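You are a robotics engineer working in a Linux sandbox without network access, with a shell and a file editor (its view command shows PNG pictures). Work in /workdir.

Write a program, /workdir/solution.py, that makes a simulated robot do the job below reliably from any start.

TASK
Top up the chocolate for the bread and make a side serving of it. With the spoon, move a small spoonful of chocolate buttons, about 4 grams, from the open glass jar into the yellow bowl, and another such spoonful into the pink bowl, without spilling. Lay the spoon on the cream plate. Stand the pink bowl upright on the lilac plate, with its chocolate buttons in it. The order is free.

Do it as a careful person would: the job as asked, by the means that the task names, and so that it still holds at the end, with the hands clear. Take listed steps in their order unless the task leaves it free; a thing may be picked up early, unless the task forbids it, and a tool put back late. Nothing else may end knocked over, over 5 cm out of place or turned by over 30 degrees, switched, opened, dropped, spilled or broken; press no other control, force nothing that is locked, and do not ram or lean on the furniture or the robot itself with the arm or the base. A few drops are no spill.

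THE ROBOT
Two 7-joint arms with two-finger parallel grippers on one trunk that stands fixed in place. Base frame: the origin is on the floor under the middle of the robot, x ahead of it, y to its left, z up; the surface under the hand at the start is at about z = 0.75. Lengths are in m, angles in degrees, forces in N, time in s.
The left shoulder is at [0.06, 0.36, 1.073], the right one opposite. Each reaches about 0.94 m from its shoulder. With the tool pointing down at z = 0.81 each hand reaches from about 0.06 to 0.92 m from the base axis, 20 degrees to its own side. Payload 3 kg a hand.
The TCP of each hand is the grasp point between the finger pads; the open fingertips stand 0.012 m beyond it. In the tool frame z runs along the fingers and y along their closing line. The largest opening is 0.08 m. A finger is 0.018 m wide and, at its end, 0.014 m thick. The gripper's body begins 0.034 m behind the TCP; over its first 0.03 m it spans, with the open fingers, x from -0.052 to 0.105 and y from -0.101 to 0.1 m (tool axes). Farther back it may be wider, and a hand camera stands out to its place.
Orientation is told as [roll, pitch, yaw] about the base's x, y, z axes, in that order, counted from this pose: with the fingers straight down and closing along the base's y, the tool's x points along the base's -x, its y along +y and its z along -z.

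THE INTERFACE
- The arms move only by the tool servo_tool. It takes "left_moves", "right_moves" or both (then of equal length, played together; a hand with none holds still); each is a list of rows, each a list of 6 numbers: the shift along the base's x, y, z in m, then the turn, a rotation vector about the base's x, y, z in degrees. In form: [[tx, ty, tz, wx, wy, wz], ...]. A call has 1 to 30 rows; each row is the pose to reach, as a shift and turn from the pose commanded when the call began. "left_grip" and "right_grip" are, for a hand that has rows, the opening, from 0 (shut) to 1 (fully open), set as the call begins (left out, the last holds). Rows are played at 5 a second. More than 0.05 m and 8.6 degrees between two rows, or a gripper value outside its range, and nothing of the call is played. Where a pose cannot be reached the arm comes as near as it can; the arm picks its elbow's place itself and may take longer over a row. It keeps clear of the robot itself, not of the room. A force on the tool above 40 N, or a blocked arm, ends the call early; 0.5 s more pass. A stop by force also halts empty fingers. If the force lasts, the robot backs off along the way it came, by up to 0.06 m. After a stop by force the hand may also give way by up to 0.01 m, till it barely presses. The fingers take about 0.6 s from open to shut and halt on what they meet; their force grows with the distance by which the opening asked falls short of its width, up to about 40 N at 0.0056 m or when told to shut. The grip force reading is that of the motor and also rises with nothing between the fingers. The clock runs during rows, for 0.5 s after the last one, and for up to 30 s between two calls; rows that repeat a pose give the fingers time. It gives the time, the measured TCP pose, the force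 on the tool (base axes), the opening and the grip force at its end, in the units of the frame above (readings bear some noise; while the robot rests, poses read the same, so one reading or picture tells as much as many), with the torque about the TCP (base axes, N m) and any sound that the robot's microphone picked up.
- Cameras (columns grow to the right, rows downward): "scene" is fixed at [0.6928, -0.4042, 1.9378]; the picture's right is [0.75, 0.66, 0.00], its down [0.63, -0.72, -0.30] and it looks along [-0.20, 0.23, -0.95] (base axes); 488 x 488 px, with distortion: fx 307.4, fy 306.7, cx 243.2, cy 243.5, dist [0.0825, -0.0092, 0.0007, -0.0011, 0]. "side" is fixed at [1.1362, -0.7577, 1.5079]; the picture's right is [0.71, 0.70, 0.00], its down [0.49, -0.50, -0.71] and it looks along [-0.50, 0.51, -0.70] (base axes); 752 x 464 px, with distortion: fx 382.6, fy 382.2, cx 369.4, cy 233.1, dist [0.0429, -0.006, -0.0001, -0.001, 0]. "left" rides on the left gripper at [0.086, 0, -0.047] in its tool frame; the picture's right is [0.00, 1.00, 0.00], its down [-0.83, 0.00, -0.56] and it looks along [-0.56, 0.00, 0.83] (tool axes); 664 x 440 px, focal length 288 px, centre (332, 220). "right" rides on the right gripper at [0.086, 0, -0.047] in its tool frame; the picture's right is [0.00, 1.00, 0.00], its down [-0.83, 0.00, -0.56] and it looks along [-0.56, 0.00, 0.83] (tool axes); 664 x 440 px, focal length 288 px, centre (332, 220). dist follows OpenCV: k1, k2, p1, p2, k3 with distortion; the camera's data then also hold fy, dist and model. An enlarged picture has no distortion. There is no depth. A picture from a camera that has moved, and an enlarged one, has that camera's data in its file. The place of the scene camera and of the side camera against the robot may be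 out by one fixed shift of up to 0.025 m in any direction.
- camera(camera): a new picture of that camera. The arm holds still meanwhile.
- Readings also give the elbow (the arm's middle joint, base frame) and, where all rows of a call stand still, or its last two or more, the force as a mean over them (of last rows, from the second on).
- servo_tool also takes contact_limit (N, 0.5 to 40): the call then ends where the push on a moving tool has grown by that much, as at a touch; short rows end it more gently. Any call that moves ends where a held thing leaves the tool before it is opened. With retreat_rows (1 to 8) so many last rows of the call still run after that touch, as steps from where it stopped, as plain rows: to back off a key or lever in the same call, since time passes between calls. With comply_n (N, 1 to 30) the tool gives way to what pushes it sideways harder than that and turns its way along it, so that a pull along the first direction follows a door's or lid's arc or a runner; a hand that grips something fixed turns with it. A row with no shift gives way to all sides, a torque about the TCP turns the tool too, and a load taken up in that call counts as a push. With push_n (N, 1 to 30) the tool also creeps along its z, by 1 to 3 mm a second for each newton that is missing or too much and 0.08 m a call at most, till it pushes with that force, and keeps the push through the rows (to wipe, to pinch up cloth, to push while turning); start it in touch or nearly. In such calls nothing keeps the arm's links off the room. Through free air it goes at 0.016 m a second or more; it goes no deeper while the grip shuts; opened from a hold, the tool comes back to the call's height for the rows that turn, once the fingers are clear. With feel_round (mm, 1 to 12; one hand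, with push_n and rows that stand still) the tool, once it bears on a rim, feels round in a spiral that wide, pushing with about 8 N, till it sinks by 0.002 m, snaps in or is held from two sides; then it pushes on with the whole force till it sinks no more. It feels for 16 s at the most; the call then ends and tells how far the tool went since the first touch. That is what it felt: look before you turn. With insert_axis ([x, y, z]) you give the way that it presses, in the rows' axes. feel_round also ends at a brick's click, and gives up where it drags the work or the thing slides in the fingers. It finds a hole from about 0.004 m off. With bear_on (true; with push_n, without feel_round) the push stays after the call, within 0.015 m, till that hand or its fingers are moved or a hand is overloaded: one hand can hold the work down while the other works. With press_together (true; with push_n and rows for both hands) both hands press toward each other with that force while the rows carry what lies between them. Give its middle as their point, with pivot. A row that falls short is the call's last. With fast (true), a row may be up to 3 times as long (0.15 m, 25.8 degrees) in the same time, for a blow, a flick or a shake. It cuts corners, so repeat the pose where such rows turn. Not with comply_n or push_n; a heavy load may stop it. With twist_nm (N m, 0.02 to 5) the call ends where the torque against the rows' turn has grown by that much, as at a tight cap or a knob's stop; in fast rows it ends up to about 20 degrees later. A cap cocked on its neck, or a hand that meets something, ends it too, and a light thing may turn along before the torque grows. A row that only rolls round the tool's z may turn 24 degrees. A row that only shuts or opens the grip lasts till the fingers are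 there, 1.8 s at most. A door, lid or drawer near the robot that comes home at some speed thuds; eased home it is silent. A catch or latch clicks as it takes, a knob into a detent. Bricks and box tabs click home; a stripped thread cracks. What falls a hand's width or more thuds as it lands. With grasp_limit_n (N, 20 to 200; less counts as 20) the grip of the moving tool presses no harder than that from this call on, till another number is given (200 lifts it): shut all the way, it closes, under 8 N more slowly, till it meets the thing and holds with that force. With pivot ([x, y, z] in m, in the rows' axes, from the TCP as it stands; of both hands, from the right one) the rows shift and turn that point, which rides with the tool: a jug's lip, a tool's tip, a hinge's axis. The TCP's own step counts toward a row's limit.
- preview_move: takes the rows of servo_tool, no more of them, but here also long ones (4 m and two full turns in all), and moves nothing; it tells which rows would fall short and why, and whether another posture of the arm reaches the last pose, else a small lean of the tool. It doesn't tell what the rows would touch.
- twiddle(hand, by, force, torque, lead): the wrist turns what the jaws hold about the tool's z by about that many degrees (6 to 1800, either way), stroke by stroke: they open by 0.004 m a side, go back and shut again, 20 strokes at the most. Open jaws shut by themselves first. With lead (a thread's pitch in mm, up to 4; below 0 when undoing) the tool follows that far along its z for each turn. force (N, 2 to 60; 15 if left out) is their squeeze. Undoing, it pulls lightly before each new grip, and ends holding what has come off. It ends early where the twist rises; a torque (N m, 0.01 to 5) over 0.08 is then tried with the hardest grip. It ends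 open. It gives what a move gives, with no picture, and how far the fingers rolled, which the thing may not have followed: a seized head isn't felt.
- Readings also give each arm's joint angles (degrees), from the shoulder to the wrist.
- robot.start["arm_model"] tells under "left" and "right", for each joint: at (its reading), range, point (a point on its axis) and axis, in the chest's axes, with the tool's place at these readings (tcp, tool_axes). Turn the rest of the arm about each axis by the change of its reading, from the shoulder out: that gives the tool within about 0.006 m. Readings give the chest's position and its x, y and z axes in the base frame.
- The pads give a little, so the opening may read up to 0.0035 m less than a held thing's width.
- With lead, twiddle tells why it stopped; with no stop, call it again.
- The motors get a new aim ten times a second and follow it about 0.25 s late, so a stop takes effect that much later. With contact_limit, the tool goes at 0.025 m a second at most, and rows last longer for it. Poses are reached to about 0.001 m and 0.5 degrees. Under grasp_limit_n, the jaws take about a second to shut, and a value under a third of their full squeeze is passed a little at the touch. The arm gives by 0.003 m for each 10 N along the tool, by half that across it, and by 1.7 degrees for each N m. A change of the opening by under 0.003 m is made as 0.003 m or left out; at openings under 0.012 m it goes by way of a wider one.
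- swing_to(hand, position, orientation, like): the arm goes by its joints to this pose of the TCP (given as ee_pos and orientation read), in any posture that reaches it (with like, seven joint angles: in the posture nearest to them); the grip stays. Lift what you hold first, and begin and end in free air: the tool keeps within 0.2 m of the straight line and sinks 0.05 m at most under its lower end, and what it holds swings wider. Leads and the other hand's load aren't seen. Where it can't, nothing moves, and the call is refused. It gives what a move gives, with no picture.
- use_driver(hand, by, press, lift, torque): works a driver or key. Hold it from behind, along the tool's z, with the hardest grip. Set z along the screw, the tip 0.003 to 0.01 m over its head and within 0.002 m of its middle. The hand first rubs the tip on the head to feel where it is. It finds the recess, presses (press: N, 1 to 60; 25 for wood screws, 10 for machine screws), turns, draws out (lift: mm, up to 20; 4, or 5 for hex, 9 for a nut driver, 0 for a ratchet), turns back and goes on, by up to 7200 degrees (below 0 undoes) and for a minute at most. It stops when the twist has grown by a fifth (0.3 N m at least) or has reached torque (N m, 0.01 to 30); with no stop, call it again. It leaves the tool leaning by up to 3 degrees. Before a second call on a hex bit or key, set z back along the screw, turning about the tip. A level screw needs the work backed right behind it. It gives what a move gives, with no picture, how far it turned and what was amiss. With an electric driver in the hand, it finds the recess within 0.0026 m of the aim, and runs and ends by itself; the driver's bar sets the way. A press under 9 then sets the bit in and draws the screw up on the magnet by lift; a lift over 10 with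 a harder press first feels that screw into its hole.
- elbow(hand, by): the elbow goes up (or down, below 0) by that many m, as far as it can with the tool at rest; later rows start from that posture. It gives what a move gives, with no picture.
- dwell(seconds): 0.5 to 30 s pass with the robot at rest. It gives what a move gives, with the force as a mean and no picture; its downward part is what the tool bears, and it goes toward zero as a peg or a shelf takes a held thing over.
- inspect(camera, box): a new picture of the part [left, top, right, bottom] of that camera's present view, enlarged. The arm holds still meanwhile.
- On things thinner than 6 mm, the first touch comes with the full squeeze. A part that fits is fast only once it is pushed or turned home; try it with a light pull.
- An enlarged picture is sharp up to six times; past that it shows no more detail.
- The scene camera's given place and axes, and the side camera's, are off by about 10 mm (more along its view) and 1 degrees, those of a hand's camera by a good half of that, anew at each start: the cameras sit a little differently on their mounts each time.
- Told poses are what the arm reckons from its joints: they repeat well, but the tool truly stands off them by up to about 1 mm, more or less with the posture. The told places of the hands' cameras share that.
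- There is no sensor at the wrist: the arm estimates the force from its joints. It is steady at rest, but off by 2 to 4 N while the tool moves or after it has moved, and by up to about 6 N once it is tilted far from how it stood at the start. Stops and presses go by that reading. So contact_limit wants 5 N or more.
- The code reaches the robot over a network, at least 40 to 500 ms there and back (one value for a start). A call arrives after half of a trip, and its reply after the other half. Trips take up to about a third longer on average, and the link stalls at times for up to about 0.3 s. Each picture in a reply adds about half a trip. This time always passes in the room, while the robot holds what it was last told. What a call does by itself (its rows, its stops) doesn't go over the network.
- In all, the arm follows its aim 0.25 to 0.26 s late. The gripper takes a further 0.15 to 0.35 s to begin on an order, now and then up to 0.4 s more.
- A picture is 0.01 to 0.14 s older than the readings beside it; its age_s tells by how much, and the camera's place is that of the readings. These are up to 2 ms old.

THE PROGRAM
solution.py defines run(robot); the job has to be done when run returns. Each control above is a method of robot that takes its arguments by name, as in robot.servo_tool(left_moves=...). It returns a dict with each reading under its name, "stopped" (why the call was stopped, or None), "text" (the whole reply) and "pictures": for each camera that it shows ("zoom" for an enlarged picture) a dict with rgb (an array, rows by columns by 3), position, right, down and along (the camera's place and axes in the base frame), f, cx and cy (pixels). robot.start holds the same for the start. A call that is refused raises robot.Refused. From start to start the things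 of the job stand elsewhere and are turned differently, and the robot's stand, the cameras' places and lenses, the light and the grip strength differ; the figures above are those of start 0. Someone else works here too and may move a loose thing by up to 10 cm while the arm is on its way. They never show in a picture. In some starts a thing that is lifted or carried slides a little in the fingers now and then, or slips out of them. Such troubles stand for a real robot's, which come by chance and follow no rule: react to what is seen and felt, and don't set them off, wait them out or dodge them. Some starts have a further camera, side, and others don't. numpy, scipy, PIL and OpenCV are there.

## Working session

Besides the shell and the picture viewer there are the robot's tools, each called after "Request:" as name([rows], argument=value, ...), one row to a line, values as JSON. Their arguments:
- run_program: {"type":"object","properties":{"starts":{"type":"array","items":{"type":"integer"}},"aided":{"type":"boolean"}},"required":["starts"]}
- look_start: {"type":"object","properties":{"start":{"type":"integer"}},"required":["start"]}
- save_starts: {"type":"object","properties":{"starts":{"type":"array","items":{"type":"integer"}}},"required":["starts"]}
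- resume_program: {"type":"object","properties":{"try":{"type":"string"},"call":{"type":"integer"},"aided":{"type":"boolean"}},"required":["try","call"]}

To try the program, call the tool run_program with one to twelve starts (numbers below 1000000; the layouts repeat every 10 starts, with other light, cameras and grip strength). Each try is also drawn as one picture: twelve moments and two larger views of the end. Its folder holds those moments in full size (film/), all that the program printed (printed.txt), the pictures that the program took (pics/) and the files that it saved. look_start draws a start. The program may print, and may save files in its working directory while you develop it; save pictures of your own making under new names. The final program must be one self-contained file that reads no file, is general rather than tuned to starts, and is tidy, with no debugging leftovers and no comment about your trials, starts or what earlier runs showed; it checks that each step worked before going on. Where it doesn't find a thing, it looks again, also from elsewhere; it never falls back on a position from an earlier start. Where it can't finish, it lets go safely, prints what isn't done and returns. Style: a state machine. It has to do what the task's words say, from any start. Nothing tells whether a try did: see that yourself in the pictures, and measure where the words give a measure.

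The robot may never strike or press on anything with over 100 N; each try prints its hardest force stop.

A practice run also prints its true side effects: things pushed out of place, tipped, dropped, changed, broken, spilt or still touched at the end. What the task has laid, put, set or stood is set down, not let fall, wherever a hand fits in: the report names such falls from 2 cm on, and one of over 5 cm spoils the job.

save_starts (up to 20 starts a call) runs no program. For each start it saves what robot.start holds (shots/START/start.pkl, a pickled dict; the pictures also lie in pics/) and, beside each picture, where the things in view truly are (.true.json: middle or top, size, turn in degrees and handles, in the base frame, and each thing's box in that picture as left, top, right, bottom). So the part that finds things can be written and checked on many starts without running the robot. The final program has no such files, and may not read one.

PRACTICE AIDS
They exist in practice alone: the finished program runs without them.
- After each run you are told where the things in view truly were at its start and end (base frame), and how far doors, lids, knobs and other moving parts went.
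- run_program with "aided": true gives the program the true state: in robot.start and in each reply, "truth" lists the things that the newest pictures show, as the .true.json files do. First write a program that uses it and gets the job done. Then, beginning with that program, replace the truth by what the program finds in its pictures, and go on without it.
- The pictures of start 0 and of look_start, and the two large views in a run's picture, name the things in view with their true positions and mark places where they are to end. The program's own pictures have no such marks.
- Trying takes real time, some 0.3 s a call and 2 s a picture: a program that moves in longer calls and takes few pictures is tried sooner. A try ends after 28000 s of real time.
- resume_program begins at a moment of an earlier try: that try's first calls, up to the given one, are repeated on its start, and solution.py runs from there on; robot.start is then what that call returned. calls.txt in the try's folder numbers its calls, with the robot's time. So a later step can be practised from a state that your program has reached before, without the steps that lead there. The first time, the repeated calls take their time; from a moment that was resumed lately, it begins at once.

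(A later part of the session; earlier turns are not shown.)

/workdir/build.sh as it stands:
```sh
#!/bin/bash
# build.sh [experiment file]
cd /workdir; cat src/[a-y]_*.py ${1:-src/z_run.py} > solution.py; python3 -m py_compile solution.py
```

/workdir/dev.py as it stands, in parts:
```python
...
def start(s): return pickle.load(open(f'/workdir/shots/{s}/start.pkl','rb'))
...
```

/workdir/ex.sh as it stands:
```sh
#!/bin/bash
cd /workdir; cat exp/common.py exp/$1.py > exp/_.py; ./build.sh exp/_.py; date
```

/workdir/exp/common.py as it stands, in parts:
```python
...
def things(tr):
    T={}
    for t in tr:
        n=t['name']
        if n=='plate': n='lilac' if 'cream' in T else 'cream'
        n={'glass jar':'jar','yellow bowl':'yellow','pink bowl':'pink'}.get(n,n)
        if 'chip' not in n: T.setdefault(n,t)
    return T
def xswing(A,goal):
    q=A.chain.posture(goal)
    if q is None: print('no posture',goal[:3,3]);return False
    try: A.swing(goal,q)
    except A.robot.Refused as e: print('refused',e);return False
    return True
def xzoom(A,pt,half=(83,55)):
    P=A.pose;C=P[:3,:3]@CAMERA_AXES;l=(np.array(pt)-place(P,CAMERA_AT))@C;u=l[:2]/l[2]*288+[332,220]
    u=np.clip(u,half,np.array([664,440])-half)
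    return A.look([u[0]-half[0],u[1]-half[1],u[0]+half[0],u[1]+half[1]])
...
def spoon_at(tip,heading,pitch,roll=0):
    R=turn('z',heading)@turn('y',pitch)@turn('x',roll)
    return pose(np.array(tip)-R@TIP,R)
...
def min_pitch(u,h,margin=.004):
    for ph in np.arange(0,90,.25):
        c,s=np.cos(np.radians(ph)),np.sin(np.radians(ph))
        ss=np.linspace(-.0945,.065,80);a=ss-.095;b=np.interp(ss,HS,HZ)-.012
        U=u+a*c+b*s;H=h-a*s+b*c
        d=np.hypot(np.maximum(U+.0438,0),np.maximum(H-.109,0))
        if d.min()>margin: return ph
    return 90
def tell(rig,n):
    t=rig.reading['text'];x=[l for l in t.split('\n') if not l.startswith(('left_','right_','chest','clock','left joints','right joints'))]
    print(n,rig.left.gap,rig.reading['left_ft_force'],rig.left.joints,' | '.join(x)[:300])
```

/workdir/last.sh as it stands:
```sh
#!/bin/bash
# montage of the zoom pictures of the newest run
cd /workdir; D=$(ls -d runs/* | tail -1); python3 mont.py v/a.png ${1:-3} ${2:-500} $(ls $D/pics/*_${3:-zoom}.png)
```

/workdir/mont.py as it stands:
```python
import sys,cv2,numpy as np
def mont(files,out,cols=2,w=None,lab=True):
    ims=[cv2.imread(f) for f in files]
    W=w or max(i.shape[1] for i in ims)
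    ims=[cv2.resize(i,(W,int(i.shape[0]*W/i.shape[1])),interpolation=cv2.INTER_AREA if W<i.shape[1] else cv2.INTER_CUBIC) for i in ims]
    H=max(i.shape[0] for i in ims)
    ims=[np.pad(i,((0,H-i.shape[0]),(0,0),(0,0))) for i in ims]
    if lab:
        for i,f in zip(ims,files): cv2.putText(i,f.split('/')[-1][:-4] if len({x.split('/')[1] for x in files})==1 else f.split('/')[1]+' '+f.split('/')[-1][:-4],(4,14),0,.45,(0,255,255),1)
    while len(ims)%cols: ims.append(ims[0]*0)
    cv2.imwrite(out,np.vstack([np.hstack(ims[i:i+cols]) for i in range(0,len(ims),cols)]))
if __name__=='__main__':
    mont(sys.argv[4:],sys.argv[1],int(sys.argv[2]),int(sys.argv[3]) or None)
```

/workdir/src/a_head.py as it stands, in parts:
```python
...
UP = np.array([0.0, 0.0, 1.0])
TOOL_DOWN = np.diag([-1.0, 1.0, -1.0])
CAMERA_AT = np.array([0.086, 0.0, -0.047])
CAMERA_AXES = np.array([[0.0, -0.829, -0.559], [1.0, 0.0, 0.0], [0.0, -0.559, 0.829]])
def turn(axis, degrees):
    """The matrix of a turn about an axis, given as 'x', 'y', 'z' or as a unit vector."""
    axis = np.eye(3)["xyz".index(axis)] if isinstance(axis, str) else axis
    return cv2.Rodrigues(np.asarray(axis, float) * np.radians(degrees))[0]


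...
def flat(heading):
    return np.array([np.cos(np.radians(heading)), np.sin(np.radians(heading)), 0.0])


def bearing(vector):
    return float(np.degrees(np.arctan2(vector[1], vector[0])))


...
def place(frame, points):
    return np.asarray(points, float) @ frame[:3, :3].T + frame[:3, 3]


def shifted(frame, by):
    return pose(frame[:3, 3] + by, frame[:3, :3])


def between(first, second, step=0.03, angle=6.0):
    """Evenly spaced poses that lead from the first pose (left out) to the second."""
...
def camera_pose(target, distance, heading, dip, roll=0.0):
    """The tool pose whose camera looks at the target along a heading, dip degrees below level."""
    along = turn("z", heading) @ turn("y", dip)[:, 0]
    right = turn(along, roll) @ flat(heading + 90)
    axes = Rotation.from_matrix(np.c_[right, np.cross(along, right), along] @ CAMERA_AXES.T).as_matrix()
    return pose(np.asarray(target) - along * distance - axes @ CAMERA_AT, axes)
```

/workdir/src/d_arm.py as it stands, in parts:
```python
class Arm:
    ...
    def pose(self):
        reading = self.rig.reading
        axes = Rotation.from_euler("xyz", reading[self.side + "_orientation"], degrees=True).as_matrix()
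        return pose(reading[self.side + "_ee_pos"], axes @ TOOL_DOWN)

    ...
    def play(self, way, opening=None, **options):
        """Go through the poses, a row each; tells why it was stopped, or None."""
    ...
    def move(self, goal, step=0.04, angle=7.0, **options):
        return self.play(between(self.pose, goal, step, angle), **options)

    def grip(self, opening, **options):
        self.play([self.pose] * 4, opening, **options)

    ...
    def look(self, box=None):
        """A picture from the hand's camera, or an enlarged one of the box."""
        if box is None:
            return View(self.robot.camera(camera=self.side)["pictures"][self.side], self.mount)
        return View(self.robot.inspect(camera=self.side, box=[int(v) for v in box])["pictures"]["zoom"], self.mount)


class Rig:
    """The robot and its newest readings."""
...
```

View /workdir/v/a.png

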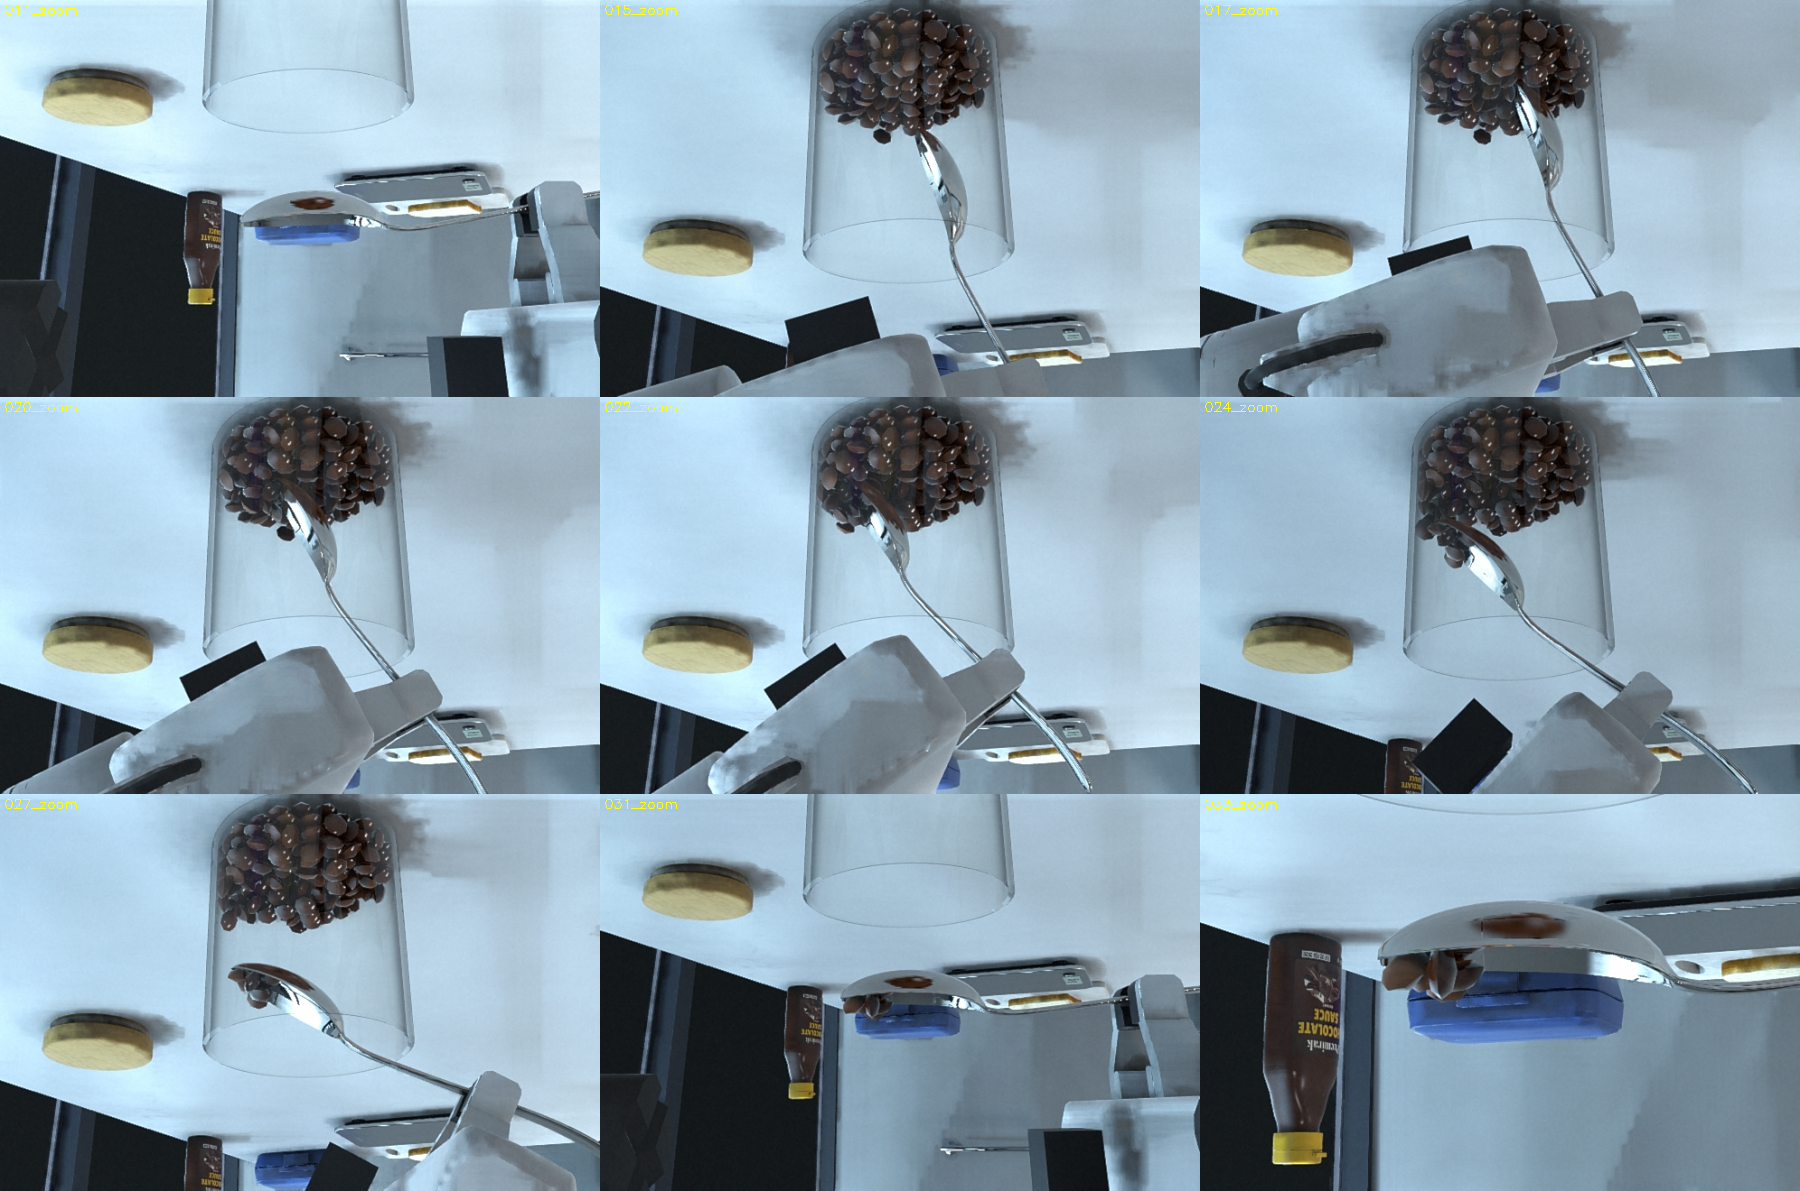

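View /workdir/runs/005_start2/film.png

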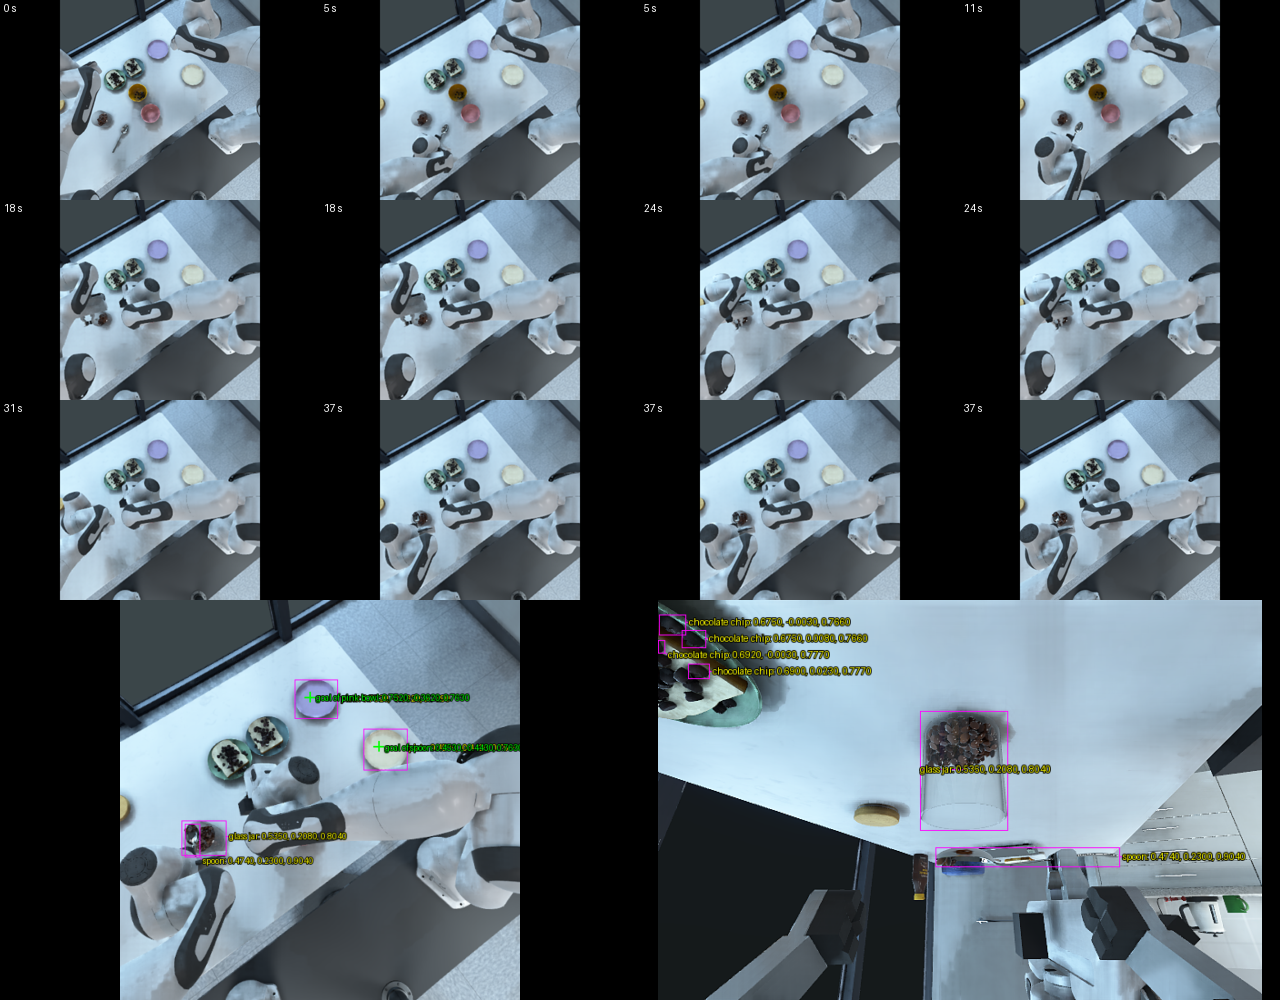

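```bash
cd /workdir; cat > exp/e2.py <<'E'
def run(robot):
    rig=Rig(robot);L,R=rig.left,rig.right;T=things(robot.start['truth'])
    J=np.array(T['jar']['centre']);J[2]=.75
    sp=np.array(T['spoon']['centre']);yaw=T['spoon']['yaw'];S=pose([sp[0],sp[1],.75],turn('z',yaw))
    G=S@pose([-.035,0,.0128],TOOL_DOWN)
    xswing(L,shifted(G,[0,0,.15]))
    L.move(shifted(G,[0,0,.01]),opening=.035)
    L.move(G,step=.003)
    L.grip(0);L.grip(0)
    hold=np.linalg.inv(S)@L.pose
    L.move(shifted(L.pose,[0,0,.15]),step=.02)
    hd=-40;f=flat(hd)
    at=lambda u,h,ph: spoon_at(J+f*u+UP*h,hd,ph)@hold
    L.move(at(.03,.16,0))
    xswing(R,camera_pose(J+[0,0,.15],.45,100,50));print(R.joints)
    spots=[[.40,.16],[.46,.08],[.55,.08],[.62,.13]]
    for k,(h0,uw) in enumerate([(.018,.039),(.014,.041),(.022,.041),(.018,.034)]):
        L.move(at(-.005,.13,74));L.move(at(-.005,.045,74));L.move(at(-.005,h0,74),step=.004)
        way=[at(u,h,min_pitch(u,h)+4) for u,h in zip(np.linspace(-.003,uw,12),np.linspace(h0,h0+.002,12))]
        way+=[at(uw,h,max(min_pitch(uw,h,.012),0)) for h in np.linspace(h0+.005,.125,18)]
        L.play(way);L.move(at(.03,.135,0),step=.01,angle=4);tell(rig,'out')
        xzoom(R,J+[0,0,.135],(56,37))
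        L.move(at(.03,.16,-25),step=.01,angle=4);L.move(at(.03,.15,-8),step=.01,angle=4)
        xzoom(R,J+[0,0,.145],(56,37))
        P=np.array([*spots[k],.75]);o=lambda h,ph:spoon_at(P+UP*h,hd,ph)@hold
        L.move(o(.16,-8),step=.015);L.move(o(.012,20),step=.015) if 0 else L.move(o(.13,-8))
        L.play(between(o(.13,-8),o(.10,20),.01,4)+between(o(.10,20),o(.008,25),.015)+between(o(.008,25),o(.008,80),angle=5))
        L.move(o(.04,85));L.move(o(.14,60));L.move(at(.0,.15,40))
    L.move(at(-.15,.3,0));xswing(L,pose([.4,.55,1.1],TOOL_DOWN))
    for s in spots:
        xswing(R,camera_pose([*s,.75],.35,70,75));xzoom(R,[*s,.75],(84,56))
    R.look()
E
./ex.sh e2
```

```text
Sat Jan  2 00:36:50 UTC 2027
```

Request:
run_program(starts=[2], aided=true)

```text
start 2: the program ran to its end; ended at 140 s after 79 calls; force stops 1, the hardest at 40 N; side effects: spilled 8 ml or g; something was spilt; picture: runs/006_start2/film.png
truly, at the start (base frame, m): spoon middle [0.381, 0.19, 0.759], turned -61.0 degrees; glass jar middle [0.535, 0.208, 0.804], turned 140.0 degrees; yellow bowl middle [0.556, -0.064, 0.775], turned -90.0 degrees; pink bowl middle [0.395, -0.054, 0.775], turned -11.0 degrees; plate middle [0.453, -0.443, 0.759], turned -93.0 degrees; plate middle [0.752, -0.362, 0.759], turned -119.0 degrees; chocolate chip middle [0.706, 0.028, 0.777], turned 117.0 degrees; chocolate chip middle [0.722, 0.036, 0.777], turned 97.0 degrees; chocolate chip middle [0.69, 0.023, 0.777], turned -166.0 degrees; chocolate chip middle [0.701, 0.021, 0.779], turned -147.0 degrees; chocolate chip middle [0.713, 0.018, 0.777], turned 141.0 degrees; chocolate chip middle [0.723, 0.017, 0.779], turned 137.0 degrees; chocolate chip middle [0.723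, 0.061, 0.765], turned 127.0 degrees; chocolate chip middle [0.703, 0.006, 0.777], turned 18.0 degrees; chocolate chip middle [0.719, 0.009, 0.777], turned -77.0 degrees; chocolate chip middle [0.74, 0.061, 0.765], turned -63.0 degrees
truly, at the end (base frame, m): spoon middle [0.634, 0.179, 0.759], turned -97.0 degrees; glass jar middle [0.536, 0.207, 0.804], turned 141.0 degrees; yellow bowl middle [0.556, -0.064, 0.775], turned -90.0 degrees; pink bowl middle [0.395, -0.054, 0.775], turned -11.0 degrees; plate middle [0.453, -0.443, 0.759], turned -93.0 degrees; plate middle [0.752, -0.362, 0.759], turned -119.0 degrees; chocolate chip middle [0.69, 0.023, 0.777], turned -166.0 degrees; chocolate chip middle [0.706, 0.028, 0.777], turned 117.0 degrees; chocolate chip middle [0.701, 0.021, 0.779], turned -147.0 degrees; chocolate chip middle [0.722, 0.036, 0.777], turned 97.0 degrees; chocolate chip middle [0.713, 0.018, 0.777], turned 141.0 degrees; chocolate chip middle [0.703, 0.006, 0.777], turned 18.0 degrees; chocolate chip middle [0.692, -0.003, 0.777], turned 84.0 degrees; chocolate chip middle [0.675, 0.008, 0.766], turned 155.0 degrees; chocolate chip middle [0.723, 0.017, 0.779], turned 137.0 degrees; chocolate chip middle [0.719, 0.009, 0.777], turned -77.0 degrees
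[ 24.1  11.5  11.8  84.6   2.9  81.6 -64.8]
out 0.0096 [0.6, 0.8, -1.9] [  2.1  -2.9  10.4 154.8   1.3  28.1 -28.6] 
out 0.009 [-0.1, -0.1, -2.8] [-71.4 -67.7  88.8 147.8  76.7  71.7 -77.2] 
out 0.009 [0.8, -0.1, -0.6] [-71.3 -65.8  88.9 148.1  75.8  69.9 -76.8] 
out 0.009 [0.1, -0.8, -1.7] [-71.4 -68.5  88.8 147.9  77.4  72.5 -77.6] stops so far: 1, the hardest at 40 N
```

```bash
cd /workdir; ./last.sh 4 480
```

```text
(no output)
```

View /workdir/v/a.png

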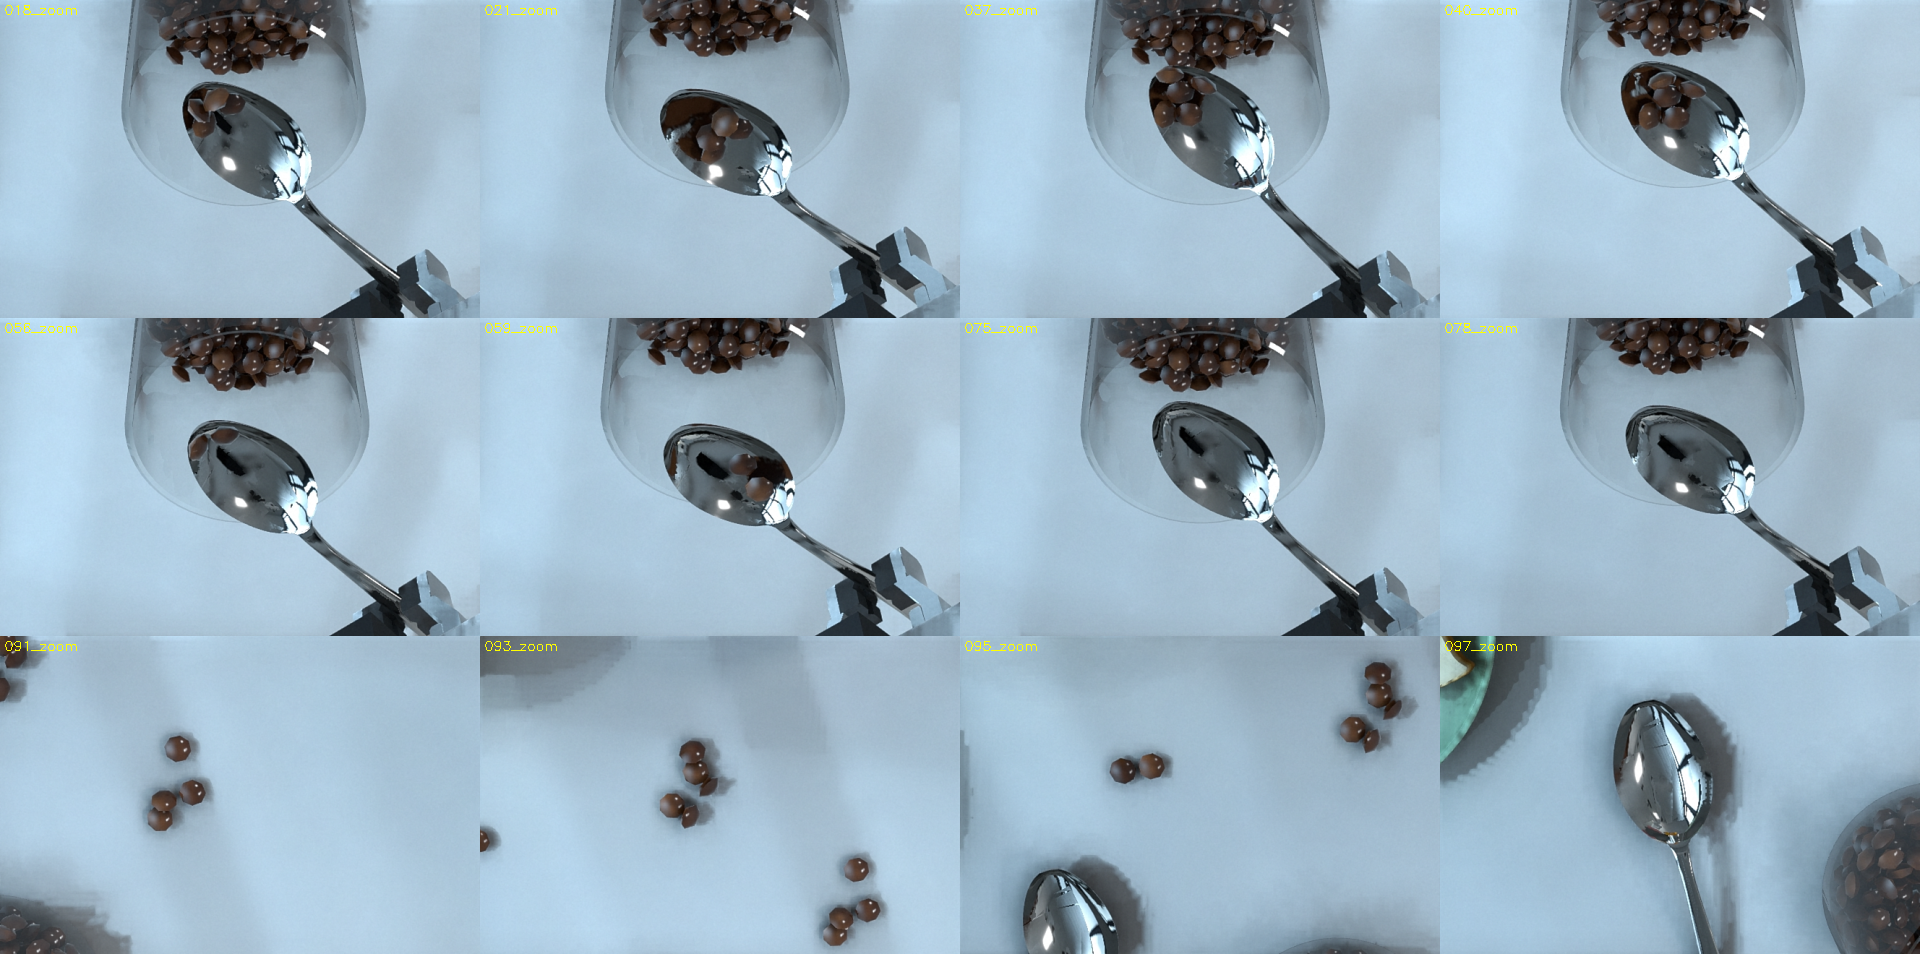

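```bash
cd /workdir; cat > exp/e3.py <<'E'
def run(robot):
    rig=Rig(robot);L,R=rig.left,rig.right;T=things(robot.start['truth']);out={'truth':T}
    C={k:np.array([*t['centre'][:2],t['foot_top_z'][1]]) for k,t in T.items()}
    def shot(A,name,goal,zoom=None,half=(83,55)):
        if not xswing(A,goal): print(name);return
        out[name]=robot.camera(camera=A.side)['pictures'][A.side]
        if zoom is not None:
            P=A.pose;l=(np.array(zoom)-place(P,CAMERA_AT))@(P[:3,:3]@CAMERA_AXES);u=np.clip(l[:2]/l[2]*288+[332,220],half,np.array([664,440])-half)
            out[name+'_z']=robot.inspect(camera=A.side,box=[int(v) for v in [u[0]-half[0],u[1]-half[1],u[0]+half[0],u[1]+half[1]]])['pictures']['zoom']
    shot(R,'overR',camera_pose([.62,-.28,.75],.52,0,80))
    shot(L,'overL',camera_pose([.55,.24,.75],.52,0,80))
    for A,k in ((L,'jar'),(R,'pink')):
        az=bearing(C[k]-A.chain.shoulder);s=1 if A is R else 1
        for i,(h,d,dip,off) in enumerate([(0,.2,85,0),(-75,.2,90,.07),(-150,.26,90,-.1),(60,.2,90,-.07)]):
            g=camera_pose(C[k]+flat(az+h+90)*off,d,az+h,dip)
            shot(A,f'{k}{i}',g)
        if A is L:
            g=pose(C['spoon']+[0,0,.2],turn('z',-20)@turn('y',10)@TOOL_DOWN)
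            shot(L,'spoon0',camera_pose(C['spoon'],.25,-20,85),C['spoon'],(150,100))
            xswing(L,pose([.4,.6,1.1],TOOL_DOWN))
    az=bearing(C['jar']-R.chain.shoulder)
    shot(R,'jarR',camera_pose(C['jar'],.42,az,62),C['jar']-[0,0,.03])
    shot(R,'yellowR',camera_pose(C['yellow'],.35,40,75),C['yellow'])
    shot(R,'creamR',camera_pose(C['cream'],.28,0,85))
    shot(R,'lilacR',camera_pose(C['lilac'],.3,0,70))
    pickle.dump(out,open('views.pkl','wb'))
E
./ex.sh e3
```

```text
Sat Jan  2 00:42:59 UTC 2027
```

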